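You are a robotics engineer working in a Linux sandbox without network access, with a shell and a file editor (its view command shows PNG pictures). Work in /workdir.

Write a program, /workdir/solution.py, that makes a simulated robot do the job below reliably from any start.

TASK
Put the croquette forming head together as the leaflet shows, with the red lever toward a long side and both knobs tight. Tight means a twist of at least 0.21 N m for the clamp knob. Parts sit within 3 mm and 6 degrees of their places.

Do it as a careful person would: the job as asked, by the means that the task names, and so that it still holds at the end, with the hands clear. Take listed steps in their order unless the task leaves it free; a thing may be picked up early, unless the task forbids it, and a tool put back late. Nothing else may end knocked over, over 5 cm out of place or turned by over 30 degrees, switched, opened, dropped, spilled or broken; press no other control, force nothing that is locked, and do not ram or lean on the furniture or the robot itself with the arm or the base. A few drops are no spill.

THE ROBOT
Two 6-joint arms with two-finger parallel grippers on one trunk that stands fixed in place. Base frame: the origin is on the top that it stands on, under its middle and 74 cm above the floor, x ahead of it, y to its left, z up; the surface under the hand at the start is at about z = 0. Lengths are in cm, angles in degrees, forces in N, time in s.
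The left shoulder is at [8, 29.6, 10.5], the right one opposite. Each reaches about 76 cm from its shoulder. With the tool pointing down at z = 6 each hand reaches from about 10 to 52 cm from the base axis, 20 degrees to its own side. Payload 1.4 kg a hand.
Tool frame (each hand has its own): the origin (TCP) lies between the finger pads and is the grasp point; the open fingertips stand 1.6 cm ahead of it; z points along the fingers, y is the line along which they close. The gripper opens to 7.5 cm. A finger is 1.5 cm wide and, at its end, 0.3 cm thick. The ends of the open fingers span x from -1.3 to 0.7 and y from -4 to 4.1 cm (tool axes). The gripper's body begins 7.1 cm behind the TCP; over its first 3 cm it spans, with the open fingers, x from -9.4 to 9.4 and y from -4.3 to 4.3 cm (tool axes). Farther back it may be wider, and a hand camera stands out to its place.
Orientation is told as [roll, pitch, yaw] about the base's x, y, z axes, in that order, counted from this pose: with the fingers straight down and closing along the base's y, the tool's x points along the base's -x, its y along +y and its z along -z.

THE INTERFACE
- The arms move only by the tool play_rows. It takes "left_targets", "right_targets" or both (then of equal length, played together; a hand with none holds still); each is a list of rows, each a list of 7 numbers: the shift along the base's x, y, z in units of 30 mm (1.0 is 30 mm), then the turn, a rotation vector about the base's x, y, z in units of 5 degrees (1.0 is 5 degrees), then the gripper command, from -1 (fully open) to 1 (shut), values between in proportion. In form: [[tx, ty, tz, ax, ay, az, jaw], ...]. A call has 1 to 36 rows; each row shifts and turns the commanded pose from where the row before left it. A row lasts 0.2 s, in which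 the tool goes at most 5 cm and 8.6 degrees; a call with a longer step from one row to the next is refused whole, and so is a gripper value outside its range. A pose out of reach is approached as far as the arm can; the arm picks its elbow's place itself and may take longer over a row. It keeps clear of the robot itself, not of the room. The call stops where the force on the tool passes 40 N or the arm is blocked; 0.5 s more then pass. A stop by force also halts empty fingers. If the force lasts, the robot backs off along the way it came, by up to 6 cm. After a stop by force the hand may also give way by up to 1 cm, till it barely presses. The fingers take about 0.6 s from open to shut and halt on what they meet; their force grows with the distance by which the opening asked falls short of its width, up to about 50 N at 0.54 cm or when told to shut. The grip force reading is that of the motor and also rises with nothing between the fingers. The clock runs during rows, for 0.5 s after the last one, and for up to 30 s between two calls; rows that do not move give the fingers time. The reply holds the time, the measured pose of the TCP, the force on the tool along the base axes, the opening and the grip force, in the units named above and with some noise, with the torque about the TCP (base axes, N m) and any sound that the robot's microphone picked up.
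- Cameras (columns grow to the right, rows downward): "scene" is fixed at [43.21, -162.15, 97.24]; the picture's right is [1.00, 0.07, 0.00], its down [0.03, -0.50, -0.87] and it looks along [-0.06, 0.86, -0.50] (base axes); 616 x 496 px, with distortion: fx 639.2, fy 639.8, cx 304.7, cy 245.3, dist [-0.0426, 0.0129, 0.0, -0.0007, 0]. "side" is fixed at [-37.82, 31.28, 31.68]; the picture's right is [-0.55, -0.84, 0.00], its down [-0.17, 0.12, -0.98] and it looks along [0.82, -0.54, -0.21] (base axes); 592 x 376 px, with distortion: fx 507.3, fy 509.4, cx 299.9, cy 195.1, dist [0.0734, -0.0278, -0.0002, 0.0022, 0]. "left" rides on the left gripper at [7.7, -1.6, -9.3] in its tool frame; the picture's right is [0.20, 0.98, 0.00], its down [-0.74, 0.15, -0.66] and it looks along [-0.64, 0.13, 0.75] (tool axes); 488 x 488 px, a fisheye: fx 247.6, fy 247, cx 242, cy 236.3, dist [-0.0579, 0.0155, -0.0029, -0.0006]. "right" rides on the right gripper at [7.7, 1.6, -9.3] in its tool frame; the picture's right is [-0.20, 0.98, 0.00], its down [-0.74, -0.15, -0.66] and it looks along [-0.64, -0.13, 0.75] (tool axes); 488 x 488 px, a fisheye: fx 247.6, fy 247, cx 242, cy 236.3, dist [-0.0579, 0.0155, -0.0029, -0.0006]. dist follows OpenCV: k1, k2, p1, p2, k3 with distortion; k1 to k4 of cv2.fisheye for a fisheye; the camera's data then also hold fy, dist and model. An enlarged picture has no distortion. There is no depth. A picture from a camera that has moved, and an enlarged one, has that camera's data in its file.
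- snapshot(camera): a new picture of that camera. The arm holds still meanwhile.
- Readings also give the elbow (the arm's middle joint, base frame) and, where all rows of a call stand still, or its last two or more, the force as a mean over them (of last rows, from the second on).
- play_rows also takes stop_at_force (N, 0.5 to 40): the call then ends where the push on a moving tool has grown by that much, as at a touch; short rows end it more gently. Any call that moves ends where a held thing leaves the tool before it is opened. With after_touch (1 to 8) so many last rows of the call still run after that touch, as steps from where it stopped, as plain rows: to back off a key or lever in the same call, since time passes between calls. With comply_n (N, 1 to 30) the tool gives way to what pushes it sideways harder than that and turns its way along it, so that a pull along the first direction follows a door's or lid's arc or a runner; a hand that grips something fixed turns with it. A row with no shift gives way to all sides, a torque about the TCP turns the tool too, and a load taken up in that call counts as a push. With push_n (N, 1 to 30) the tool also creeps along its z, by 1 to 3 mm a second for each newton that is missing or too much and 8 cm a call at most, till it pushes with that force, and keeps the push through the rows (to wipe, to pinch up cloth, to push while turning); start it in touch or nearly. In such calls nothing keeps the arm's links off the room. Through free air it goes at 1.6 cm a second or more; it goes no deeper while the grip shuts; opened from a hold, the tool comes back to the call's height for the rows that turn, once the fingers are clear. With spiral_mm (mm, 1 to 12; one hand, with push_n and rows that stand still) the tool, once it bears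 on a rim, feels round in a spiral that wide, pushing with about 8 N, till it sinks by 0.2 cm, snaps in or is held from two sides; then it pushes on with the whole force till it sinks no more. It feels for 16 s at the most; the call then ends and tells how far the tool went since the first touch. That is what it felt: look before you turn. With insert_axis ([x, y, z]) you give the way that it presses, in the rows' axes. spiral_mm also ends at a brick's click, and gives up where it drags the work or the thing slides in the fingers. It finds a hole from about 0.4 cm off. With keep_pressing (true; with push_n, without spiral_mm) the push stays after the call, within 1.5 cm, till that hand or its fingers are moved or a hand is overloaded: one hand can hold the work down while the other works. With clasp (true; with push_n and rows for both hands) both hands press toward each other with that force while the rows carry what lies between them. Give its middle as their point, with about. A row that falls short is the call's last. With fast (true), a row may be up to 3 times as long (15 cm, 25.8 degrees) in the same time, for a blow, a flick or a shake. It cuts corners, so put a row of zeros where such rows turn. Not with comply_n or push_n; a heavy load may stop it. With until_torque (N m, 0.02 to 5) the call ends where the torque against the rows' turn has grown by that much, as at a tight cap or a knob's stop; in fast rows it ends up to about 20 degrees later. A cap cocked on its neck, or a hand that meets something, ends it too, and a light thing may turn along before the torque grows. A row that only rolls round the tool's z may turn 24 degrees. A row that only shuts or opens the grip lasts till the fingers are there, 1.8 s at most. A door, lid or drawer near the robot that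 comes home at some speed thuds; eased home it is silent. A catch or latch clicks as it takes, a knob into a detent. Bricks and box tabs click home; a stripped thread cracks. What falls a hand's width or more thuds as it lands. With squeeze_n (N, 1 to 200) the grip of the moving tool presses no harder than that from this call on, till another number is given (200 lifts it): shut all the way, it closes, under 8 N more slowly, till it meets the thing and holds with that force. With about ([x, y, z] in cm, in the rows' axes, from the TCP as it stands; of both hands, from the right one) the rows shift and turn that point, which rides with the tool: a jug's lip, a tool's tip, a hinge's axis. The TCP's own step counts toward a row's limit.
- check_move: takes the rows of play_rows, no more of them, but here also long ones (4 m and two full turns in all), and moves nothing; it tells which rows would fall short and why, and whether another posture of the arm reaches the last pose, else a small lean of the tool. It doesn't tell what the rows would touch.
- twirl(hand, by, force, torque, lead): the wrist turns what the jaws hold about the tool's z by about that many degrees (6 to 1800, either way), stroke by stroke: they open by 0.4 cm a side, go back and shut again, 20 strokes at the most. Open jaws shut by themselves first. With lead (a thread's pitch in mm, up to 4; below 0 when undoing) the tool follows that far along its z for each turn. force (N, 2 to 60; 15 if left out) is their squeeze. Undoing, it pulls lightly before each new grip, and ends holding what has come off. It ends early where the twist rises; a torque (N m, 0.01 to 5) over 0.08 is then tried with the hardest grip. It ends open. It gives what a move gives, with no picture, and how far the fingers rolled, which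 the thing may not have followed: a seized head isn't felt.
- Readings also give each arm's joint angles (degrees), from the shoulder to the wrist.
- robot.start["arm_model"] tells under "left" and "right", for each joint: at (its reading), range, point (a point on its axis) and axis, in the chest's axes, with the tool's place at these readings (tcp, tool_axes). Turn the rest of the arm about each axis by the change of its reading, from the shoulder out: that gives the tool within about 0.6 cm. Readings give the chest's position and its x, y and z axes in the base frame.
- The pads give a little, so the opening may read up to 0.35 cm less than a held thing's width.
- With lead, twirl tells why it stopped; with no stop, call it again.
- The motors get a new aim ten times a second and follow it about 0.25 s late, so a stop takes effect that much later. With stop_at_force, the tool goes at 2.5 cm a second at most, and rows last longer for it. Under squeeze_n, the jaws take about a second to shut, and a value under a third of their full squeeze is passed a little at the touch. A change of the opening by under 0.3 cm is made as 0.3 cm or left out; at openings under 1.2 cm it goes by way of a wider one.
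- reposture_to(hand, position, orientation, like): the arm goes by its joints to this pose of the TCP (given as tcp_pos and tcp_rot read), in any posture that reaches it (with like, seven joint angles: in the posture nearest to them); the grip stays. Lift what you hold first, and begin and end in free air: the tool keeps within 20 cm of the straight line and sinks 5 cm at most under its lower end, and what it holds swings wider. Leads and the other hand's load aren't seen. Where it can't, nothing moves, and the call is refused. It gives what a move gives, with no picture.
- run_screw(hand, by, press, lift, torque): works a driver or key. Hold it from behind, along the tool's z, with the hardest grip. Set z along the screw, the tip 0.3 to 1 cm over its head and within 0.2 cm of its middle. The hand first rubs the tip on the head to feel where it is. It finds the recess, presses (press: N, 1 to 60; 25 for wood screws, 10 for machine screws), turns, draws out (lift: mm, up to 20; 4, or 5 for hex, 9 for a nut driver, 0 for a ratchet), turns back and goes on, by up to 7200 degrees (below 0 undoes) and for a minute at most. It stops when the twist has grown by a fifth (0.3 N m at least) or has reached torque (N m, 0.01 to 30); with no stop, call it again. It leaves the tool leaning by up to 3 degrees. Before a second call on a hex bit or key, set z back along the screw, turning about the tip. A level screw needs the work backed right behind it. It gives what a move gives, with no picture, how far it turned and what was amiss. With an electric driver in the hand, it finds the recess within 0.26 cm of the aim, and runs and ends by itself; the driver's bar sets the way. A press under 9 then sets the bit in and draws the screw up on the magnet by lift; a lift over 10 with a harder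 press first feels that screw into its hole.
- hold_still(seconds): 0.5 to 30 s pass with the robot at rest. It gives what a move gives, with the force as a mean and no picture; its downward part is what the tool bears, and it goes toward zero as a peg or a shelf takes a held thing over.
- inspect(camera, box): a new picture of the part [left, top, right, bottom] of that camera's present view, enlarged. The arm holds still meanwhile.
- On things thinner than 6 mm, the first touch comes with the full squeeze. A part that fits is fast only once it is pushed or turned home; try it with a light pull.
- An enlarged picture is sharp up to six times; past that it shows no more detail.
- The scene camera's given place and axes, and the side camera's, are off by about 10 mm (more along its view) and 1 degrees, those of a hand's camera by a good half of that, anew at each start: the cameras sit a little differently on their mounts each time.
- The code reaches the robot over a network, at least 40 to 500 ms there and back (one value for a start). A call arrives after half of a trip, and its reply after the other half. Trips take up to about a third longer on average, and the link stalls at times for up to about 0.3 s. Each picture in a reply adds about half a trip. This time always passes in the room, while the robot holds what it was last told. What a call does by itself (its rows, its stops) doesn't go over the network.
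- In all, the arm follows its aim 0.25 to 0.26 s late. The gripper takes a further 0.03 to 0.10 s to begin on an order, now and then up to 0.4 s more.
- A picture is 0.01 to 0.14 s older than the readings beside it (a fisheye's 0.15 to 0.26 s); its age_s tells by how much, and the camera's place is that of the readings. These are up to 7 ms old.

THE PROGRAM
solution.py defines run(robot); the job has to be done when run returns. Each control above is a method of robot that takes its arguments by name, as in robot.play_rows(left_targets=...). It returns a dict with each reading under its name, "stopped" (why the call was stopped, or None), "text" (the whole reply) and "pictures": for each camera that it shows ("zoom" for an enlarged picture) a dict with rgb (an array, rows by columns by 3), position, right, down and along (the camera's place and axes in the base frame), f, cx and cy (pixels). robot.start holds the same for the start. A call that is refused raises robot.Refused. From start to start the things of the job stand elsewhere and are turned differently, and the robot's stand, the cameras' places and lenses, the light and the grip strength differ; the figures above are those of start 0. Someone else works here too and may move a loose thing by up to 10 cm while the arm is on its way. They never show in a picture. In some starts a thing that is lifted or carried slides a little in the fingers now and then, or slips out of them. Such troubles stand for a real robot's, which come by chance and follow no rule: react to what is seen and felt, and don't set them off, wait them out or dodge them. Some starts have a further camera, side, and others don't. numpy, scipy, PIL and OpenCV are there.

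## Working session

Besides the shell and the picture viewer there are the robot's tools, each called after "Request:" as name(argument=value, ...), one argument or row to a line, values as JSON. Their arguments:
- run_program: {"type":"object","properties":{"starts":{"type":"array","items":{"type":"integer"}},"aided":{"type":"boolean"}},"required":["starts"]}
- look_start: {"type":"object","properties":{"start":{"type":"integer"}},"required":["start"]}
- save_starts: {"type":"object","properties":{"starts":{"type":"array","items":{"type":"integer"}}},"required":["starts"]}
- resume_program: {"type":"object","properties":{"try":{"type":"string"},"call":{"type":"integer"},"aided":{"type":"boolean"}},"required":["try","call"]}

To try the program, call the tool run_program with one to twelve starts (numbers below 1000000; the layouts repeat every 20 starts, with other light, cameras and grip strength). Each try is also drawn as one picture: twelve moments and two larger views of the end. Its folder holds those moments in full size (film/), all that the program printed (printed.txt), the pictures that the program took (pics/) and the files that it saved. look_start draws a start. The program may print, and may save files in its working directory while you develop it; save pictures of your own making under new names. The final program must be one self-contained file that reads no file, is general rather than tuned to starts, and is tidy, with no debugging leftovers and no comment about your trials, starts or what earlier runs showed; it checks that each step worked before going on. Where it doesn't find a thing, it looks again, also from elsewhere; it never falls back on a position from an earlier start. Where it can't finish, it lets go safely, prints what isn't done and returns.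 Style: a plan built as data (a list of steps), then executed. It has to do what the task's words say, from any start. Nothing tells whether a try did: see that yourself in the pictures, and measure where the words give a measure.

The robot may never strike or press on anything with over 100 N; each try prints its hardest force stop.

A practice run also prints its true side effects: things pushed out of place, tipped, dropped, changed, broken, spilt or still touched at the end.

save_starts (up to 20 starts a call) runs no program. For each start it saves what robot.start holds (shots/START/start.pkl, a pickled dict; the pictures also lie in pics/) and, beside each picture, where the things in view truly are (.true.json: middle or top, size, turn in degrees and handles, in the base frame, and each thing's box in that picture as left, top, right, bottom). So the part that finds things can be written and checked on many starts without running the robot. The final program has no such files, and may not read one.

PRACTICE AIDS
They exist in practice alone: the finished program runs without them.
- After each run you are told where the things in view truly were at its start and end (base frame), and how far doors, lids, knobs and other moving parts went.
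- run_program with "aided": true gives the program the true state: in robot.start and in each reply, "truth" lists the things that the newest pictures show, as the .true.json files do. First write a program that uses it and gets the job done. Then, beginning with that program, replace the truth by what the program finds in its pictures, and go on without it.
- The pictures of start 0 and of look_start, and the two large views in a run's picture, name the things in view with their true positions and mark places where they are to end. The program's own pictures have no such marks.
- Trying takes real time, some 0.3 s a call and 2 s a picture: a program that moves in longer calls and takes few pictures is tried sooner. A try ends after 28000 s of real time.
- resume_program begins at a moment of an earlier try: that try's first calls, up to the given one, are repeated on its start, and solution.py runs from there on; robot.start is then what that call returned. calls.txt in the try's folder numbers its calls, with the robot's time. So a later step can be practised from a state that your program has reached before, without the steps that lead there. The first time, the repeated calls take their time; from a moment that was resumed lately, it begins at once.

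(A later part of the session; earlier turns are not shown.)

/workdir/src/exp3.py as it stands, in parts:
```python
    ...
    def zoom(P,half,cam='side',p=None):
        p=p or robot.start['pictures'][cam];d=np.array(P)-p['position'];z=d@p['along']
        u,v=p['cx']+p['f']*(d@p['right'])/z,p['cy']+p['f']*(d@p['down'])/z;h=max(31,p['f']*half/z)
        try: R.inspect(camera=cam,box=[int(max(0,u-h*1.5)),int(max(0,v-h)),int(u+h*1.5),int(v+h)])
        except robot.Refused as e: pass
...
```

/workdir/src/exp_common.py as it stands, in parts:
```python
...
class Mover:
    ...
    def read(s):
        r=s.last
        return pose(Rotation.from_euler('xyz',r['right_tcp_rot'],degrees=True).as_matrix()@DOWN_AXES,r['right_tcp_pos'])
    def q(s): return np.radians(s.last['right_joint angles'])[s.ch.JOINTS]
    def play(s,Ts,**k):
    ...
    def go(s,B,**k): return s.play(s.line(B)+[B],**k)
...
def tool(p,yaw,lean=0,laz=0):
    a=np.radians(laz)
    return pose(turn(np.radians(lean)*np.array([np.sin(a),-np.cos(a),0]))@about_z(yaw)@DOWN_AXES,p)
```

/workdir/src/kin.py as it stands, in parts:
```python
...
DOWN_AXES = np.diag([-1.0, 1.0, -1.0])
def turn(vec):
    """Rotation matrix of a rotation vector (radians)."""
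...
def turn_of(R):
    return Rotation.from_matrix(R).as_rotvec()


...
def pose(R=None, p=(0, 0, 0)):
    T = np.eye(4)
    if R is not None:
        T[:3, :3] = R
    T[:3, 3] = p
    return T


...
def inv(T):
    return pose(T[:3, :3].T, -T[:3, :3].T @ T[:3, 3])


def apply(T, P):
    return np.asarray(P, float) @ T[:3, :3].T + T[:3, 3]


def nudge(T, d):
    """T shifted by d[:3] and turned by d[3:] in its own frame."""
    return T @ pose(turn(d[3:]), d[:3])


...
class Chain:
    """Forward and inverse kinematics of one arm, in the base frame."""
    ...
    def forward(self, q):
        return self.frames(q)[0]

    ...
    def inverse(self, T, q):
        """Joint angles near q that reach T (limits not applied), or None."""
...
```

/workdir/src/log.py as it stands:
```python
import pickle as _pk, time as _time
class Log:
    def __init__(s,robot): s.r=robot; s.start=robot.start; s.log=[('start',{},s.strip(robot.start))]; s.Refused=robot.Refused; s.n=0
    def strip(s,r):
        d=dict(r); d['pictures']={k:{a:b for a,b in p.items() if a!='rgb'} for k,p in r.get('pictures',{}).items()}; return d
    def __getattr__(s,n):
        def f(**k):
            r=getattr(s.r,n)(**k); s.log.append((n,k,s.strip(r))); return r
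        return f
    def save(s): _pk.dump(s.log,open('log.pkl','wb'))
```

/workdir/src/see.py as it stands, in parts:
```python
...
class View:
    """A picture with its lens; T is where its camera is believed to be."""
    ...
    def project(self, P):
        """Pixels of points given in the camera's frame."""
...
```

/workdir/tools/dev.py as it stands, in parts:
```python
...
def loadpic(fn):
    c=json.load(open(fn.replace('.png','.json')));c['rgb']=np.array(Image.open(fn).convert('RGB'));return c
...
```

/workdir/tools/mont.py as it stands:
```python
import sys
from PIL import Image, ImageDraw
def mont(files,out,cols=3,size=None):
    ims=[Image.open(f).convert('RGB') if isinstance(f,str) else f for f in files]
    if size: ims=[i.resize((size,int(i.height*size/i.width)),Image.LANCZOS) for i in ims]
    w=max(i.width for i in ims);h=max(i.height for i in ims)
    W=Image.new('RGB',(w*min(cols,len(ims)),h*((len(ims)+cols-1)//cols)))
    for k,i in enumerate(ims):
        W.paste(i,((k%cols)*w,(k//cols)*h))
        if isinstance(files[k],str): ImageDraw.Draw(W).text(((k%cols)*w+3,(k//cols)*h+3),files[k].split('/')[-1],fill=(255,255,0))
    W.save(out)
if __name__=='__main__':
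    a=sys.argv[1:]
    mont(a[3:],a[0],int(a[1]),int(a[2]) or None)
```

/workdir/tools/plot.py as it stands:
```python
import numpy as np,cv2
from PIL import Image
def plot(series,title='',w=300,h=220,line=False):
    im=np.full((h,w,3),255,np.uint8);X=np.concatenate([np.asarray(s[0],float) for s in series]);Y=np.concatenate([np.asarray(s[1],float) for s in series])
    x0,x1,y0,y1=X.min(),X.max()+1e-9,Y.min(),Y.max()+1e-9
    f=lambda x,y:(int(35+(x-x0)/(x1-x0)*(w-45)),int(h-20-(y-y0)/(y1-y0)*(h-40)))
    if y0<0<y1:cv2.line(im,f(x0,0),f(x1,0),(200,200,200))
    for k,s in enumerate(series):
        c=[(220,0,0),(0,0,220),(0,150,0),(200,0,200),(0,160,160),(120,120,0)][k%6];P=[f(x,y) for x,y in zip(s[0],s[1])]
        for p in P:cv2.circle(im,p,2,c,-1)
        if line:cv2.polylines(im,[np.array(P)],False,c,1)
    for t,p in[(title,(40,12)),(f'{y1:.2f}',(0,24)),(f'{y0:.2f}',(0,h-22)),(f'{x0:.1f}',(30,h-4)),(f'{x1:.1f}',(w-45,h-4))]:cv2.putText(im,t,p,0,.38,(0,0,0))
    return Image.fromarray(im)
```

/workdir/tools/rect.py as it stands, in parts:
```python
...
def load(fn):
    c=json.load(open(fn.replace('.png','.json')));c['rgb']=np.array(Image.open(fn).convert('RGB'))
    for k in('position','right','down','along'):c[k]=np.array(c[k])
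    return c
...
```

View /tmp/a.png

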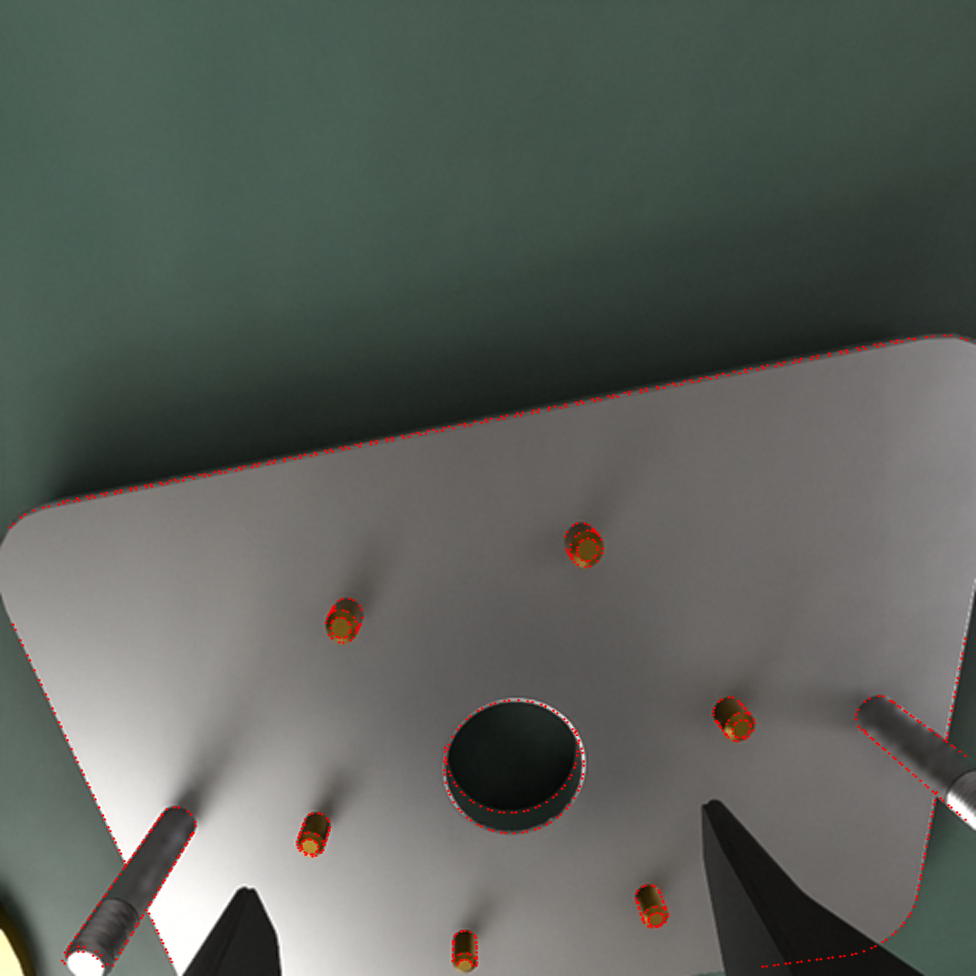

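```bash
cd /workdir; python - <<'E'
exec(open('/workdir/tools/dev.py').read())
L=pickle.load(open('/workdir/runs/008_start16/log.pkl','rb'))
def rd(r): return pose(Rotation.from_euler('xyz',r['right_tcp_rot'],degrees=True).as_matrix()@DOWN_AXES,r['right_tcp_pos'])
C={d:rd(L[0][2]) for d in(2,3,9)}
for n,k,r in L[1:]:
    if n!='play_rows':continue
    s=''
    for d in C:
        for row in np.round(k['right_targets'],d):
            C[d]=pose(turn(np.radians(row[3:6]*5))@C[d][:3,:3],C[d][:3,3]+3*row[:3])
        F=rd(r)
        if d!=3:s+=f' {np.round(F[:3,3]-C[d][:3,3],2)} {np.round(np.degrees(turn_of(F[:3,:3]@C[d][:3,:3].T)),2)} |'
    print(len(k['right_targets']),s,r['right_joint angles'],r['right_force'])
E
```

```text
2  [ 0.01  0.02 -0.08] [-0.  -0.2 -0. ] | [ 0.01  0.02 -0.09] [-0.  -0.2 -0. ] | [0.4, 26.7, 0.0, 71.6, 83.2, 89.8, 0.5] [-1.7, 0.2, -0.8]
8  [ 0.06 -0.22  0.07] [-0.06  0.3  -0.5 ] | [ 0.01 -0.22  0.1 ] [ 0.04  0.21 -0.33] | [26.0, 23.9, 0.0, 75.5, 70.6, 90.0, -8.9] [2.6, 0.4, 1.4]
3  [ 0.11 -0.06 -0.06] [ 0.17 -0.06 -0.16] | [ 0.06 -0.06 -0.01] [ 0.25 -0.19 -0.01] | [26.0, 34.2, 0.0, 69.1, 76.4, 89.8, -9.2] [-1.3, -0.5, 0.0]
7  [ 0.13  0.07 -0.3 ] [-0.52  0.61 -0.11] | [ 0.05  0.04 -0.22] [-0.43  0.43  0.07] | [25.9, 35.6, 0.0, 66.9, 78.1, 90.2, -9.4] [1.0, -0.1, 0.5]
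7  [ 0.05  0.09 -0.39] [-0.51  0.61 -0.32] | [-0.07  0.04 -0.29] [-0.42  0.44 -0.13] | [26.6, 35.0, 0.0, 68.8, 76.8, 90.2, -8.1] [0.2, 1.5, 0.3]
7  [ 0.01  0.13 -0.46] [-0.65  0.63 -0.22] | [-0.15  0.07 -0.31] [-0.57  0.46 -0.01] | [26.9, 34.4, 0.0, 69.6, 76.6, 90.3, -8.4] [1.2, 1.6, 1.1]
7  [-0.03  0.31 -0.5 ] [-0.79  0.71 -0.37] | [-0.22  0.22 -0.33] [-0.7   0.49 -0.17] | [26.5, 35.2, 0.0, 68.5, 77.0, 90.4, -8.3] [2.5, 1.2, 2.1]
7  [ 0.08  0.27 -0.5 ] [-0.65  0.73 -0.17] | [-0.15  0.15 -0.31] [-0.56  0.46  0.02] | [26.4, 34.6, 0.0, 69.7, 76.4, 90.3, -8.1] [-3.2, -1.4, -1.5]
7  [ 0.26  0.27 -0.48] [-0.34  0.47 -0.42] | [-0.02  0.13 -0.24] [-0.26  0.19 -0.21] | [26.6, 34.5, 0.0, 68.7, 77.2, 90.1, -8.9] [1.7, 0.1, 0.1]
7  [ 0.27  0.41 -0.55] [-0.76  0.59 -0.37] | [-0.06  0.24 -0.28] [-0.68  0.25 -0.13] | [26.8, 35.4, 0.0, 68.2, 76.9, 90.5, -9.2] [2.1, 0.4, 0.3]
7  [ 0.31  0.29 -0.75] [-0.65  0.83 -0.27] | [-0.08  0.1  -0.44] [-0.56  0.46 -0.03] | [26.3, 35.8, 0.0, 68.2, 76.7, 90.3, -8.2] [1.0, 1.2, -0.2]
17  [ 0.37  0.23 -0.53] [-0.31  0.62 -0.22] | [-0.03  0.07 -0.22] [-0.17  0.24  0.04] | [26.4, 35.3, 0.0, 67.4, 77.6, 90.1, -9.1] [1.0, 0.4, 0.4]
17  [ 0.41  0.23 -0.45] [-0.08  0.65 -0.17] | [ 0.01  0.1  -0.14] [0.05 0.28 0.11] | [26.2, 34.8, 0.0, 69.1, 76.3, 89.8, -8.2] [0.4, -0.5, 0.6]
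17  [ 0.38  0.28 -0.48] [-0.14  0.66 -0.16] | [-0.    0.13 -0.17] [0.05 0.28 0.11] | [26.3, 35.4, 0.0, 68.0, 76.9, 89.8, -9.3] [1.0, 0.2, 0.6]
17  [ 0.4   0.21 -0.48] [-0.33  0.64 -0.16] | [ 0.01  0.08 -0.19] [-0.1   0.3   0.11] | [26.4, 34.9, 0.0, 68.2, 77.2, 89.9, -9.6] [-0.2, 0.3, 0.1]
17  [ 0.43  0.23 -0.33] [-0.32  0.32 -0.26] | [ 0.04  0.09 -0.03] [-0.08 -0.06 -0.01] | [26.3, 35.2, 0.0, 67.3, 77.5, 90.1, -8.2] [-1.7, -1.0, 0.2]
17  [ 0.36  0.23 -0.5 ] [-0.18  0.65 -0.36] | [-0.02  0.09 -0.2 ] [ 0.05  0.28 -0.09] | [25.9, 35.0, 0.0, 68.9, 76.4, 89.8, -8.6] [0.7, -0.2, -0.3]
17  [ 0.37  0.16 -0.39] [-0.22  0.52 -0.21] | [-0.02  0.02 -0.08] [0.02 0.14 0.08] | [26.5, 35.3, 0.0, 67.7, 77.1, 89.9, -9.6] [-0.8, -0.4, -0.6]
17  [ 0.36  0.21 -0.32] [-0.21  0.57 -0.26] | [-0.02  0.09 -0.07] [0.03 0.14 0.04] | [26.6, 34.0, 0.0, 69.4, 76.8, 90.0, -8.3] [-1.2, -0.6, -0.2]
25  [ 0.47  0.16 -0.32] [-0.43  0.5  -0.02] | [ 0.07  0.06 -0.05] [-0.14  0.02  0.32] | [26.3, 34.2, 0.0, 69.1, 76.8, 90.1, -9.9] [0.9, 0.1, 0.6]
25  [ 0.41  0.13 -0.4 ] [-0.38  0.75 -0.17] | [ 0.02  0.04 -0.13] [-0.04  0.22  0.18] | [25.9, 35.2, 0.0, 67.9, 77.2, 89.9, -10.1] [1.1, 0.5, -0.6]
25  [ 0.35  0.12 -0.38] [-0.38  0.7  -0.07] | [-0.04  0.07 -0.1 ] [-0.04  0.22  0.3 ] | [26.5, 34.6, 0.0, 69.4, 76.2, 90.0, -9.7] [-0.5, 0.1, 0.3]
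25  [ 0.38  0.1  -0.47] [-0.32  0.57 -0.12] | [-0.01  0.05 -0.14] [0.02 0.14 0.24] | [26.5, 35.4, 0.0, 67.0, 77.7, 90.0, -9.3] [1.1, -0.5, -0.3]
25  [ 0.41  0.07 -0.35] [-0.37  0.6  -0.22] | [ 0.    0.06 -0.01] [-0.04  0.22  0.17] | [26.6, 34.5, 0.0, 69.1, 76.6, 90.0, -9.1] [-1.7, -1.0, -0.4]
25  [ 0.31 -0.02 -0.45] [-0.49  0.71 -0.27] | [-0.08 -0.01 -0.11] [-0.15  0.38  0.13] | [26.8, 34.2, 0.0, 69.8, 76.3, 89.9, -9.3] [-1.4, -0.6, -0.4]
25  [ 0.3  -0.01 -0.54] [-0.46  0.8  -0.27] | [-0.06  0.03 -0.18] [-0.12  0.52  0.14] | [26.5, 34.8, 0.0, 69.1, 76.6, 89.9, -8.7] [0.5, 0.6, 0.0]
25  [ 0.34 -0.07 -0.4 ] [-0.37  0.55 -0.43] | [-0.01 -0.02 -0.03] [-0.03  0.22 -0.  ] | [26.2, 33.7, 0.0, 70.0, 76.5, 89.9, -8.8] [0.8, 0.0, 0.4]
16  [ 0.27 -0.1  -0.68] [-0.7   1.01 -0.08] | [-0.04  0.09 -0.2 ] [-0.32  0.63  0.38] | [26.2, 35.3, 0.0, 67.6, 77.8, 90.0, -8.5] [0.7, 0.7, 0.4]
16  [ 0.28 -0.24 -0.87] [-0.77  1.06 -0.37] | [ 0.    0.08 -0.27] [-0.33  0.63  0.08] | [26.7, 35.5, 0.0, 67.7, 77.6, 90.0, -8.9] [1.2, 0.5, 0.0]
16  [ 0.36 -0.38 -0.99] [-0.7   0.95 -0.52] | [ 0.13  0.07 -0.25] [-0.21  0.46 -0.03] | [26.4, 35.1, 0.0, 68.7, 76.7, 90.0, -9.4] [1.6, 0.8, 1.2]
16  [ 0.19 -0.41 -1.05] [-1.08  1.26 -0.42] | [ 0.02  0.16 -0.17] [-0.53  0.73  0.1 ] | [26.5, 35.1, 0.0, 68.8, 77.0, 90.2, -9.7] [1.2, -0.1, 0.5]
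16  [ 0.28 -0.49 -1.16] [-1.09  0.96 -0.47] | [ 0.16  0.2  -0.17] [-0.51  0.38  0.08] | [26.5, 36.2, 0.0, 66.8, 77.5, 90.3, -8.2] [1.9, 0.6, 0.1]
16  [ 0.21 -0.64 -1.26] [-0.93  1.4  -0.32] | [ 0.15  0.19 -0.13] [-0.3   0.77  0.24] | [26.5, 35.9, 0.0, 66.9, 78.0, 89.9, -8.7] [0.2, -0.1, -0.2]
16  [ 0.14 -0.86 -1.39] [-1.04  1.17 -0.67] | [ 0.13  0.11 -0.15] [-0.35  0.49 -0.08] | [26.4, 36.2, 0.0, 66.6, 77.8, 90.1, -9.0] [0.7, 0.2, 0.3]
16  [ 0.12 -0.93 -1.47] [-0.8   1.18 -0.62] | [ 0.15  0.17 -0.1 ] [-0.07  0.44 -0.01] | [26.1, 35.1, 0.0, 68.5, 76.9, 89.9, -9.0] [1.1, 1.1, 0.6]
7  [ 0.35 -0.87 -1.51] [ 0.22  1.21 -0.22] | [ 0.36  0.16 -0.12] [0.32 0.18 0.39] | [32.8, 32.2, 0.0, 66.9, 80.9, 89.7, 37.2] [0.0, 0.2, -0.5]
4  [ 0.19 -0.84 -1.15] [ 0.61  1.08 -0.22] | [0.2  0.19 0.26] [0.71 0.04 0.39] | [32.9, 32.2, 0.0, 80.8, 66.7, 89.4, 37.3] [0.6, -0.8, 0.4]
4  [ 0.24 -0.12 -1.13] [ 2.1   0.87 -0.3 ] | [0.25 0.91 0.28] [ 2.19 -0.18  0.29] | [33.2, 32.2, 0.0, 80.8, 65.7, 88.3, 37.7] [-1.0, 1.5, 1.2]
5  [ 1.75  0.65 -0.93] [ 3.1  -2.75 -1.29] | [1.77 1.63 0.48] [ 3.17 -3.8  -0.7 ] | [33.7, 27.8, 0.0, 86.7, 60.6, 89.5, 39.3] [5.6, 6.4, 2.6]
5  [ 2.17  0.75 -0.9 ] [ 3.11 -3.95 -1.05] | [2.2  1.68 0.51] [ 3.17 -5.   -0.46] | [34.2, 23.4, 0.0, 92.8, 57.9, 90.2, 39.4] [6.5, 5.9, 3.0]
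5  [ 2.47  0.75 -0.89] [ 2.79 -4.12 -1.16] | [2.51 1.64 0.52] [ 2.85 -5.17 -0.57] | [34.5, 19.6, 0.0, 98.1, 56.3, 90.6, 39.8] [4.3, 5.3, 1.9]
5  [ 2.55  0.55 -0.92] [ 2.46 -4.4  -1.27] | [2.6  1.39 0.49] [ 2.51 -5.45 -0.67] | [34.8, 15.3, 0.0, 103.8, 55.0, 91.1, 40.2] [4.8, 4.6, 2.5]
4  [ 0.72 -0.45 -1.31] [ 0.39 -0.51 -1.01] | [0.77 0.39 0.1 ] [ 0.47 -1.55 -0.4 ] | [34.9, 15.2, 0.0, 105.2, 58.0, 90.5, 40.1] [1.0, 1.0, 0.4]
4  [ 0.2  -0.69 -1.58] [ 0.02  1.13 -0.52] | [ 0.25  0.15 -0.15] [0.11 0.09 0.09] | [34.8, 13.1, 0.0, 92.6, 74.3, 89.9, 39.4] [0.3, -0.6, -0.1]
```

```bash
cd /workdir; cat > src/exp5.py <<'E'
def run(robot):
    R=Log(robot);M=Mover(R);ch=M.ch
    T0=tool([42,-42,8.5],-18);M.go(pose(M.cmd[:3,:3],M.cmd[:3,3]+[0,0,1]));M.go(T0)
    q0=ch.inverse(T0,M.q())
    def dith(q):
        M.play([ch.forward(q+np.radians(a)*np.array([1,1,-1,1,1,1])*(-1)**k) for k,a in enumerate(np.linspace(1.0,0,16))])
    def err(q): return np.degrees(ch.inverse(M.read(),q)-q)
    for j in range(6):
        e=np.eye(6)[j];q=q0.copy()
        for name,steps,n in(('step.3',[.3]*6+[-.3]*9+[.3]*3,1),('step1',[1,1,-1,-1,-1,1],1),('ramp3/30',[3,-3,-3,3],30),('ramp3/6',[3,-3],6),('ramp3/2',[3,-3],2)):
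            dith(q);o=[err(q)[j]];x=[]
            for s in steps:
                q1=q+np.radians(s)*e;M.play([ch.forward(q+(q1-q)*t) for t in np.arange(1,n+1)/n]);q=q1;o.append(err(q)[j]);x.append(np.abs(np.delete(err(q),j)).max())
            print(j+1,name,np.array(o),'others',round(max(x),2))
    R.save()
E
cat src/kin.py src/log.py src/exp_common.py src/exp5.py > solution.py
```

```text
(no output)
```

Request:
run_program(
  starts=[16],
)

```text
start 16: the program ran to its end; ended at 432 s after 224 calls; force stops 0; side effects: none; picture: runs/009_start16/film.png
truly, at the start (base frame, cm): forming head plate middle [40.2, -13.9, 3.6], turned -56.0 degrees; iris jaw middle [22.9, 20.8, 1.5], turned 160.0 degrees; iris jaw middle [12.4, -4.1, 1.5], turned -13.0 degrees; iris jaw middle [20.3, 0.6, 1.5], turned 136.0 degrees; iris jaw middle [9.5, 4.8, 1.5], turned -46.0 degrees; iris jaw middle [36.4, 9.6, 1.5], turned -3.0 degrees; iris jaw middle [23.3, 9.3, 1.5], turned -138.0 degrees; drive ring middle [55.1, -26.9, 1.7], turned 138.0 degrees; bridge plate middle [34.9, -37.1, 0.5], turned -17.0 degrees; dough nozzle middle [60.7, -10.2, 1.7], turned -95.0 degrees; filling tube middle [47.8, 2.1, 2.2], turned 97.0 degrees; spacer sleeve middle [24.5, -18.5, 1.6], turned 46.0 degrees; spacer sleeve middle [65.2, -5.5, 1.6], turned 10.0 degrees; clamp knob middle [19.1, -9.3, 0.9], turned 110.0 degrees; clamp knob middle [19.2, -23.5, 0.9], turned 50.0 degrees; forming head leaflet middle [50.6, 20.1, 13.3], turned -46.0 degrees
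truly, at the end (base frame, cm): forming head plate middle [40.2, -13.9, 3.6], turned -56.0 degrees; iris jaw middle [22.9, 20.8, 1.5], turned 160.0 degrees; iris jaw middle [12.4, -4.1, 1.5], turned -13.0 degrees; iris jaw middle [20.3, 0.6, 1.5], turned 136.0 degrees; iris jaw middle [9.5, 4.8, 1.5], turned -46.0 degrees; iris jaw middle [36.4, 9.6, 1.5], turned -3.0 degrees; iris jaw middle [23.3, 9.3, 1.5], turned -138.0 degrees; drive ring middle [55.1, -26.9, 1.7], turned 138.0 degrees; bridge plate middle [41.5, -41.3, 0.5], turned -18.0 degrees; dough nozzle middle [60.7, -10.2, 1.7], turned -95.0 degrees; filling tube middle [47.8, 2.1, 2.2], turned 97.0 degrees; spacer sleeve middle [24.5, -18.5, 1.6], turned 46.0 degrees; spacer sleeve middle [65.2, -5.5, 1.6], turned 10.0 degrees; clamp knob middle [19.1, -9.3, 0.9], turned 110.0 degrees; clamp knob middle [19.2, -23.5, 0.9], turned 50.0 degrees; forming head leaflet middle [50.6, 20.1, 13.3], turned -46.0 degrees
1 step.3 [-0.02 -0.14 -0.32 -0.26 -0.21 -0.23 -0.25 -0.11  0.08  0.08  0.09  0.05  0.04 -0.02  0.05  0.05 -0.18 -0.23 -0.37] others 0.61
1 step1 [-0.13 -0.22 -0.2   0.24  0.01  0.06 -0.2 ] others 0.52
1 ramp3/30 [ 0.03 -0.25  0.27  0.43 -0.27] others 0.32
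1 ramp3/6 [-0.04 -0.17  0.1 ] others 0.68
1 ramp3/2 [ 0.03 -0.16  0.09] others 0.61
2 step.3 [-0.09 -0.38 -0.43 -0.31 -0.3  -0.36 -0.62 -0.32 -0.05  0.09  0.32  0.46  0.25  0.58  0.41  0.38  0.15 -0.11 -0.31] others 0.89
2 step1 [-0.01 -0.42 -0.52  0.4   0.49  0.58 -0.29] others 0.96
2 ramp3/30 [ 0.09 -0.58  0.63  0.62 -0.55] others 0.91
2 ramp3/6 [-0.07 -0.72  0.63] others 1.38
2 ramp3/2 [-0.03 -0.34  0.25] others 0.82
3 step.3 [0.73 0.84 0.88 1.08 0.91 1.09 1.41 1.27 1.31 0.94 1.18 1.15 1.01 0.86 0.87 0.59 0.45 1.17 1.07] others 1.28
3 step1 [0.74 1.01 0.86 1.16 1.26 0.96 1.25] others 1.04
3 ramp3/30 [1.03 1.29 1.06 0.64 1.21] others 1.31
3 ramp3/6 [1.18 1.1  1.38] others 1.2
3 ramp3/2 [1.17 0.62 1.54] others 1.02
4 step.3 [-1.04 -1.36 -1.53 -1.27 -1.23 -1.44 -1.07 -1.19 -0.87 -1.17 -0.82 -0.87 -0.68 -0.85 -0.71 -0.83 -1.33 -1.43 -1.67] others 1.73
4 step1 [-1.22 -1.4  -1.79 -1.14 -0.86 -0.72 -1.6 ] others 1.54
4 ramp3/30 [-1.47 -1.2  -0.8  -1.13 -1.7 ] others 1.65
4 ramp3/6 [-1.04 -1.67 -1.23] others 1.81
4 ramp3/2 [-1.47 -1.41 -1.43] others 1.65
5 step.3 [-0.1 -0.  -0.4 -0.3 -0.3 -0.3 -0.3 -0.1  0.2  0.2  0.1  0.2  0.2  0.2  0.2  0.3  0.   0.1 -0.3] others 1.81
5 step1 [ 0.  -0.1 -0.3  0.3  0.3  0.3 -0.2] others 2.11
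5 ramp3/30 [ 0.1 -0.5  0.2  0.5 -0.5] others 1.85
5 ramp3/6 [-0.  -0.3  0.4] others 2.0
5 ramp3/2 [ 0.  -0.2  0.1] others 2.07
6 step.3 [-0.35 -0.33 -0.64 -0.65 -0.52 -0.51 -0.47 -0.15 -0.26  0.03  0.06  0.09  0.06  0.17  0.14  0.25 -0.26 -0.23 -0.51] others 2.18
6 step1 [-0.32 -0.45 -0.47 -0.08  0.07 -0.08 -0.58] others 2.29
6 ramp3/30 [-0.37 -0.66 -0.14  0.02 -0.73] others 2.13
6 ramp3/6 [-0.3  -0.63 -0.29] others 2.42
6 ramp3/2 [-0.26 -0.39 -0.12] others 2.3
```

```bash
cd /workdir; head -16 runs/009_start16/printed.txt
```

```text
1 step.3 [-0.02 -0.14 -0.32 -0.26 -0.21 -0.23 -0.25 -0.11  0.08  0.08  0.09  0.05  0.04 -0.02  0.05  0.05 -0.18 -0.23 -0.37] others 0.61
1 step1 [-0.13 -0.22 -0.2   0.24  0.01  0.06 -0.2 ] others 0.52
1 ramp3/30 [ 0.03 -0.25  0.27  0.43 -0.27] others 0.32
1 ramp3/6 [-0.04 -0.17  0.1 ] others 0.68
1 ramp3/2 [ 0.03 -0.16  0.09] others 0.61
2 step.3 [-0.09 -0.38 -0.43 -0.31 -0.3  -0.36 -0.62 -0.32 -0.05  0.09  0.32  0.46  0.25  0.58  0.41  0.38  0.15 -0.11 -0.31] others 0.89
2 step1 [-0.01 -0.42 -0.52  0.4   0.49  0.58 -0.29] others 0.96
2 ramp3/30 [ 0.09 -0.58  0.63  0.62 -0.55] others 0.91
2 ramp3/6 [-0.07 -0.72  0.63] others 1.38
2 ramp3/2 [-0.03 -0.34  0.25] others 0.82
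3 step.3 [0.73 0.84 0.88 1.08 0.91 1.09 1.41 1.27 1.31 0.94 1.18 1.15 1.01 0.86 0.87 0.59 0.45 1.17 1.07] others 1.28
3 step1 [0.74 1.01 0.86 1.16 1.26 0.96 1.25] others 1.04
3 ramp3/30 [1.03 1.29 1.06 0.64 1.21] others 1.31
3 ramp3/6 [1.18 1.1  1.38] others 1.2
3 ramp3/2 [1.17 0.62 1.54] others 1.02
4 step.3 [-1.04 -1.36 -1.53 -1.27 -1.23 -1.44 -1.07 -1.19 -0.87 -1.17 -0.82 -0.87 -0.68 -0.85 -0.71 -0.83 -1.33 -1.43 -1.67] others 1.73
```

```bash
cd /workdir; cat > /tmp/a.py <<'E'
exec(open('/workdir/tools/dev.py').read())
from plot import plot
L=pickle.load(open(sys.argv[1]+'/log.pkl','rb'))
ch=Chain(L[0][2],'right')
def rd(r): return pose(Rotation.from_euler('xyz',r['right_tcp_rot'],degrees=True).as_matrix()@DOWN_AXES,r['right_tcp_pos'])
C=rd(L[0][2]);E=[];Q=[]
for n,k,r in L[1:]:
    if n!='play_rows':continue
    for row in np.array(k['right_targets']):
        C=pose(turn(np.radians(row[3:6]*5))@C[:3,:3],C[:3,3]+3*row[:3])
    F=rd(r);q=np.radians(r['right_joint angles'])[ch.JOINTS]
    E.append(np.r_[F[:3,3]-C[:3,3],np.degrees(turn_of(F[:3,:3]@C[:3,:3].T))]);Q.append(np.degrees(q-ch.inverse(C,q)))
E=np.array(E);Q=np.array(Q);i=np.arange(len(E))
mont([plot([(i,E[:,k])],'xyzRPY'[k],w=700,h=160,line=True) for k in range(6)]+[plot([(i,Q[:,k])],f'J{k+1}',w=700,h=160,line=True) for k in range(6)],'/tmp/a.png',2)
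print(set(r['text'].split('\n')[0][:2] for n,k,r in L[1:]), set(k for n,_,r in L[1:] for k in r))
E
python /tmp/a.py runs/009_start16
```

```text
{'t:'} {'stopped', 'chest position', 'left_elbow', 't', "right joints allow a turn about the tool's z of", 'left_force', 'right_tcp_pos', 'right_tcp_rot', 'right_grip_width', 'left_ft_torque', 'text', 'right_ft_torque', 'left_joint angles', 'left_tcp_pos', 'pictures', 'right_force', 'right_elbow', 'left_finger_force', 'right_finger_force', 'left_grip_width', 'chest axes', 'left_tcp_rot', 'right_joint angles'}
```

View /tmp/a.png

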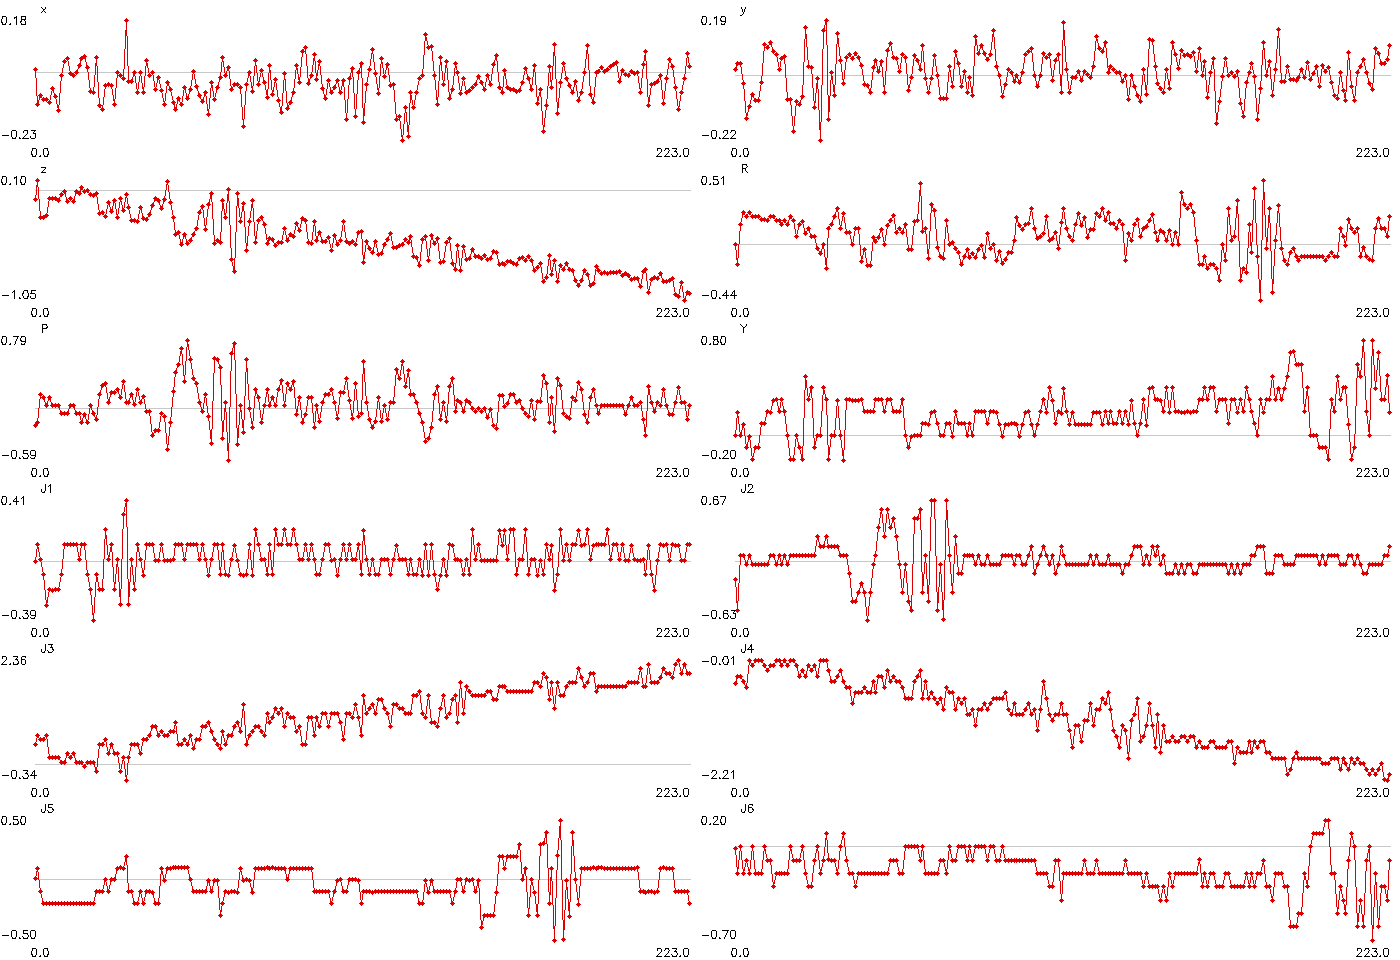

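```bash
cd /workdir; cat > /tmp/b.py <<'E'
exec(open('/workdir/tools/dev.py').read())
for run in('009_start16','008_start16'):
    L=pickle.load(open('/workdir/runs/'+run+'/log.pkl','rb'))
    def rd(r): return pose(Rotation.from_euler('xyz',r['right_tcp_rot'],degrees=True).as_matrix()@DOWN_AXES,r['right_tcp_pos'])
    for d in(3,4,9):
        C=rd(L[0][2]);E=[]
        for n,k,r in L[1:]:
            if n!='play_rows':continue
            for row in np.round(k['right_targets'],d):
                C=pose(turn(np.radians(row[3:6]*5))@C[:3,:3],C[:3,3]+3*row[:3])
            F=rd(r);E.append(np.r_[F[:3,3]-C[:3,3],np.degrees(turn_of(F[:3,:3]@C[:3,:3].T))])
        E=np.array(E);print(run,d,E[-20:].mean(0) if '9' in run[:3] else E[-16:-10].mean(0))
print(L[5][1]); print(L[5][2]['text'])
E
python /tmp/b.py
```

```text
009_start16 3 [-0.014  0.337 -0.883  0.061 -0.118  0.089]
009_start16 4 [-0.022  0.005 -0.889  0.036  0.04   0.325]
009_start16 9 [-0.023  0.005 -0.89   0.046  0.026  0.345]
008_start16 3 [ 0.074  0.129 -0.175 -0.31   0.673 -0.144]
008_start16 4 [ 0.102  0.139 -0.19  -0.372  0.581  0.065]
008_start16 9 [ 0.099  0.136 -0.19  -0.37   0.576  0.064]
{'camera': 'right', 'box': [144, 40, 344, 240]}
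1.62 times; it has an f, cx and cy of its own
```

```bash
cd /workdir; cat src/exp3.py src/exp2.py; ls runs/006_start8/pics | tail -12; python tools/mont.py /tmp/a.png 4 0 $(for s in 8 5; do ls runs/006_start$s/pics/*zoom.png | tail -4; done)
```

```text
def run(robot):
    R=Log(robot);M=Mover(R);ch=M.ch
    def zoom(P,half,cam='side',p=None):
        p=p or robot.start['pictures'][cam];d=np.array(P)-p['position'];z=d@p['along']
        u,v=p['cx']+p['f']*(d@p['right'])/z,p['cy']+p['f']*(d@p['down'])/z;h=max(31,p['f']*half/z)
        try: R.inspect(camera=cam,box=[int(max(0,u-h*1.5)),int(max(0,v-h)),int(u+h*1.5),int(v+h)])
        except robot.Refused as e: pass
    for t in robot.start['truth']:
        if 'leaflet' not in t['name'] and 'jaw' not in t['name']: zoom(t['centre'],max(t['size'])/3+1)
    M.go(tool([30,-22,12],0))
    for yaw in(-30,60):
        M.go(tool([30,-22,12],yaw));zoom([30,-22,20],12);zoom([30,-22,14],5)
    R.save()
def run(robot):
    R=Log(robot);M=Mover(R);ch=M.ch
    def zoom(P,half):
        p=robot.start['pictures']['scene'];d=np.array(P)-p['position'];z=d@p['along']
        u,v=p['cx']+p['f']*(d@p['right'])/z,p['cy']+p['f']*(d@p['down'])/z;h=max(40,p['f']*half/z)
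        try: R.inspect(camera='scene',box=[int(max(0,u-h*1.2)),int(max(0,v-h)),int(min(615,u+h*1.2)),int(min(495,v+h))])
        except robot.Refused as e: pass
    M.go(tool([30,-52,12],-40))
    for t in robot.start['truth']:
        if 'leaflet' not in t['name']: zoom(t['centre'],max(t['size'])/2+1.5)
    M.go(tool([36,-28,12],0))
    for yaw in(0,-90,90):
        M.go(tool([36,-28,12],yaw));zoom([36,-28,21],14);zoom([36,-28,15],6)
    M.go(tool([36,-28,12],0))
    for j in(-1,-.2,.5,1):
        M.jaw=j;M.play([M.cmd]*5)
        R.inspect(camera='right',box=[124,140,364,380]);zoom([36,-28,15],6)
    R.save()
035_zoom.json
035_zoom.png
036_zoom.json
036_zoom.png
038_zoom.json
038_zoom.png
039_zoom.json
039_zoom.png
042_zoom.json
042_zoom.png
043_zoom.json
043_zoom.png
```

View /tmp/a.png

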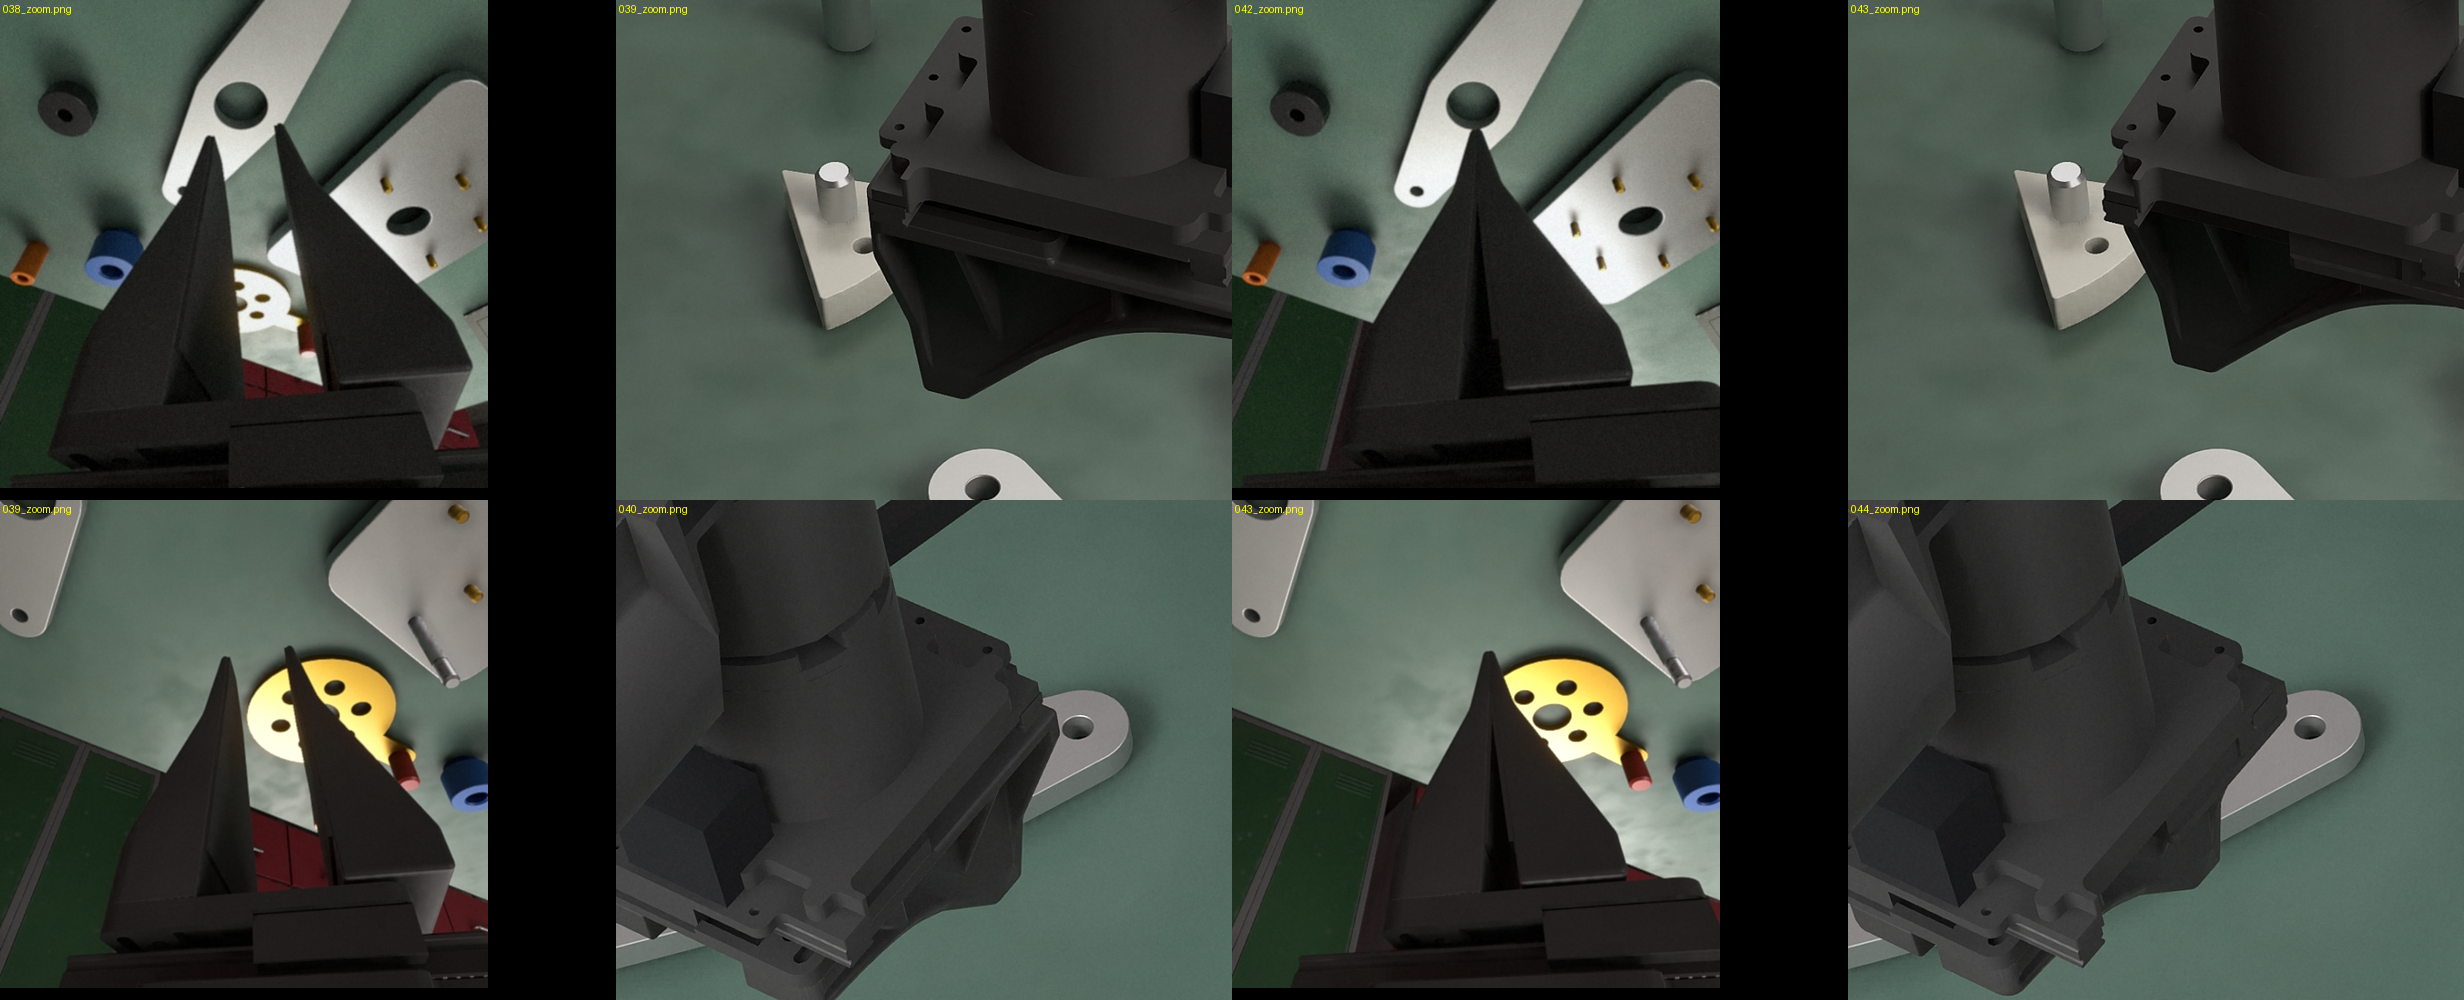

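```bash
cd /workdir; cat > tools/t9.py <<'E'
exec(open('/workdir/tools/dev.py').read())
from scipy.optimize import least_squares
def rd(r): return pose(Rotation.from_euler('xyz',r['right_tcp_rot'],degrees=True).as_matrix()@DOWN_AXES,r['right_tcp_pos'])
D=[]
for k,s in enumerate((8,10,5)):
    L=pickle.load(open(f'/workdir/runs/006_start{s}/log.pkl','rb'));fs=sorted(glob.glob(f'/workdir/runs/006_start{s}/pics/*zoom.png'));fs=[f for f in fs if Image.open(f).size==(488,488)]
    rs=[L[i-1][2] for i,(n,kw,r) in enumerate(L) if n=='inspect' and kw['camera']=='right']
    for f,r in zip(fs,rs):
        v=View(loadpic(f));g=cv2.GaussianBlur(v.rgb.astype(np.float32).max(2),(0,0),.7)
        G=cv2.resize(g,None,fx=4,fy=4,interpolation=cv2.INTER_LINEAR);m=(G<72).astype(np.uint8)
        m=cv2.morphologyEx(m,cv2.MORPH_OPEN,np.ones((5,5)))
        c=max(cv2.findContours(m,cv2.RETR_EXTERNAL,cv2.CHAIN_APPROX_NONE)[0],key=len)[::8,0].astype(float);c=(c+.5)/4-.5
        c=c[(c[:,1]<290)&(c[:,0]>3)&(c[:,0]<484)]
        D.append((k,v,inv(v.read)@rd(r),r['right_grip_width'],c))
        print(s,r['right_grip_width'],v.f,len(c),(inv(rd(r))@v.read)[:3,3])
Z=[1.6,1.3,0.,-1.6,-3.2,-5.7]
x0=np.array([[.5,-.45,0,.13,.13],[.6,-.8,0,.25,.25],[.66,-2,.05,.6,.6],[.73,-3.5,.11,1.,1.],[.8,-4.95,.17,1.4,1.4],[.9,-8,.25,2.2,2.2]])
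def hulls(S,v,X,w):
    out=[]
    for sg in(1,-1):
        P=np.array([[[xf,sg*(w/2+yi),z],[xf,sg*(w/2+yf),z],[xb,sg*(w/2+yb),z],[xb,sg*(w/2+yi),z]] for z,(xf,xb,yi,yf,yb) in zip(Z,S)])
        uv=v.project(apply(X,P))
        out+=[cv2.convexHull(uv[i:i+2].reshape(-1,2).astype(np.float32))[:,0].astype(float) for i in range(len(Z)-1)]
    return out
def sd(H,c):
    e=np.roll(H,-1,0)-H;d=c[:,None]-H;t=np.clip((d*e).sum(2)/(e*e).sum(1),0,1);dist=np.linalg.norm(d-t[...,None]*e,axis=2).min(1)
    cr=e[:,0]*d[...,1]-e[:,1]*d[...,0];return np.where((cr>0).all(1)|(cr<0).all(1),-dist,dist)
def res(x,pr=True):
    S=x[:30].reshape(6,5);o=[]
    for k,v,X,w,c in D:
        Xk=inv(nudge(inv(X),x[30+6*k:36+6*k]));o.append(np.min([sd(H,c) for H in hulls(S,v,Xk,w)],0))
    return np.r_[np.concatenate(o),(x[:30]-x0.ravel())/.15,(S[0,0]-.5)/.01,(x[30:].reshape(3,6)/[.3,.3,.3,.004,.004,.004]).ravel()]
x=np.r_[x0.ravel(),np.zeros(18)]
for fs in(8,2,.7):
    x=least_squares(res,x,loss='cauchy',f_scale=fs,x_scale=np.r_[np.full(30,.1),np.tile([.1,.1,.1,.005,.005,.005],3)],diff_step=None,max_nfev=25,jac=lambda x:np.array([(res(x+h)-res(x-h))/(2*h.sum()) for h in np.diag(np.r_[np.full(30,.003),np.tile([.003]*3+[.0002]*3,3)])]).T).x
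    print(np.median(abs(res(x))))
print(x[:30].reshape(6,5));m=x[30:].reshape(3,6);print(m[:,:3],np.degrees(m[:,3:]))
ims=[]
for k,v,X,w,c in D:
    im=v.rgb.copy();im=(255*(im/255.)**.6).astype(np.uint8)
    for H in hulls(x[:30].reshape(6,5),v,inv(nudge(inv(X),m[k])),w):cv2.polylines(im,[(H*16).astype(np.int32)],True,(255,0,0),1,cv2.LINE_AA,4)
    ims.append(Image.fromarray(im))
mont(ims[:3]+ims[8:11],'/tmp/a.png',3)
E
time python tools/t9.py
```

```text
8 7.5 384.7 523 [ 7.783  1.494 -9.534]
8 4.51 384.7 827 [ 7.783  1.494 -9.524]
8 1.91 384.7 579 [ 7.793  1.505 -9.524]
8 0.0 384.7 458 [ 7.783  1.504 -9.524]
10 7.5 384.7 394 [ 7.699  1.554 -9.49 ]
10 4.5 384.7 531 [ 7.687  1.533 -9.48 ]
10 1.9 384.7 490 [ 7.668  1.537 -9.493]
10 0.0 384.7 372 [ 7.668  1.537 -9.493]
5 7.5 384.7 412 [ 7.752  1.471 -9.54 ]
5 4.5 384.7 516 [ 7.749  1.474 -9.54 ]
5 1.91 384.7 558 [ 7.754  1.477 -9.54 ]
5 0.0 384.7 360 [ 7.752  1.481 -9.54 ]
11.402961178058463
11.285807062887175
11.2178774825415
[[ 0.714 -0.352 -0.096  1.279  0.13 ]
 [ 1.021 -0.96  -0.303 -0.498  0.1  ]
 [ 1.145 -3.293  0.255  0.443 -0.668]
 [ 1.614 -3.724  0.436  0.436  0.436]
 [ 0.616 -4.847  0.593  1.966  1.001]
 [-0.552 -8.     4.446  8.036  2.201]]
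[[-2.673  1.482  2.285]
 [-2.107  0.628 -0.341]
 [-0.397 -1.388 -1.269]] [[ 2.917  9.986  9.939]
 [ 4.278  9.88   0.893]
 [-4.414 -3.138 -4.112]]
real	2m15.568s
user	2m21.500s
sys	0m0.099s
```

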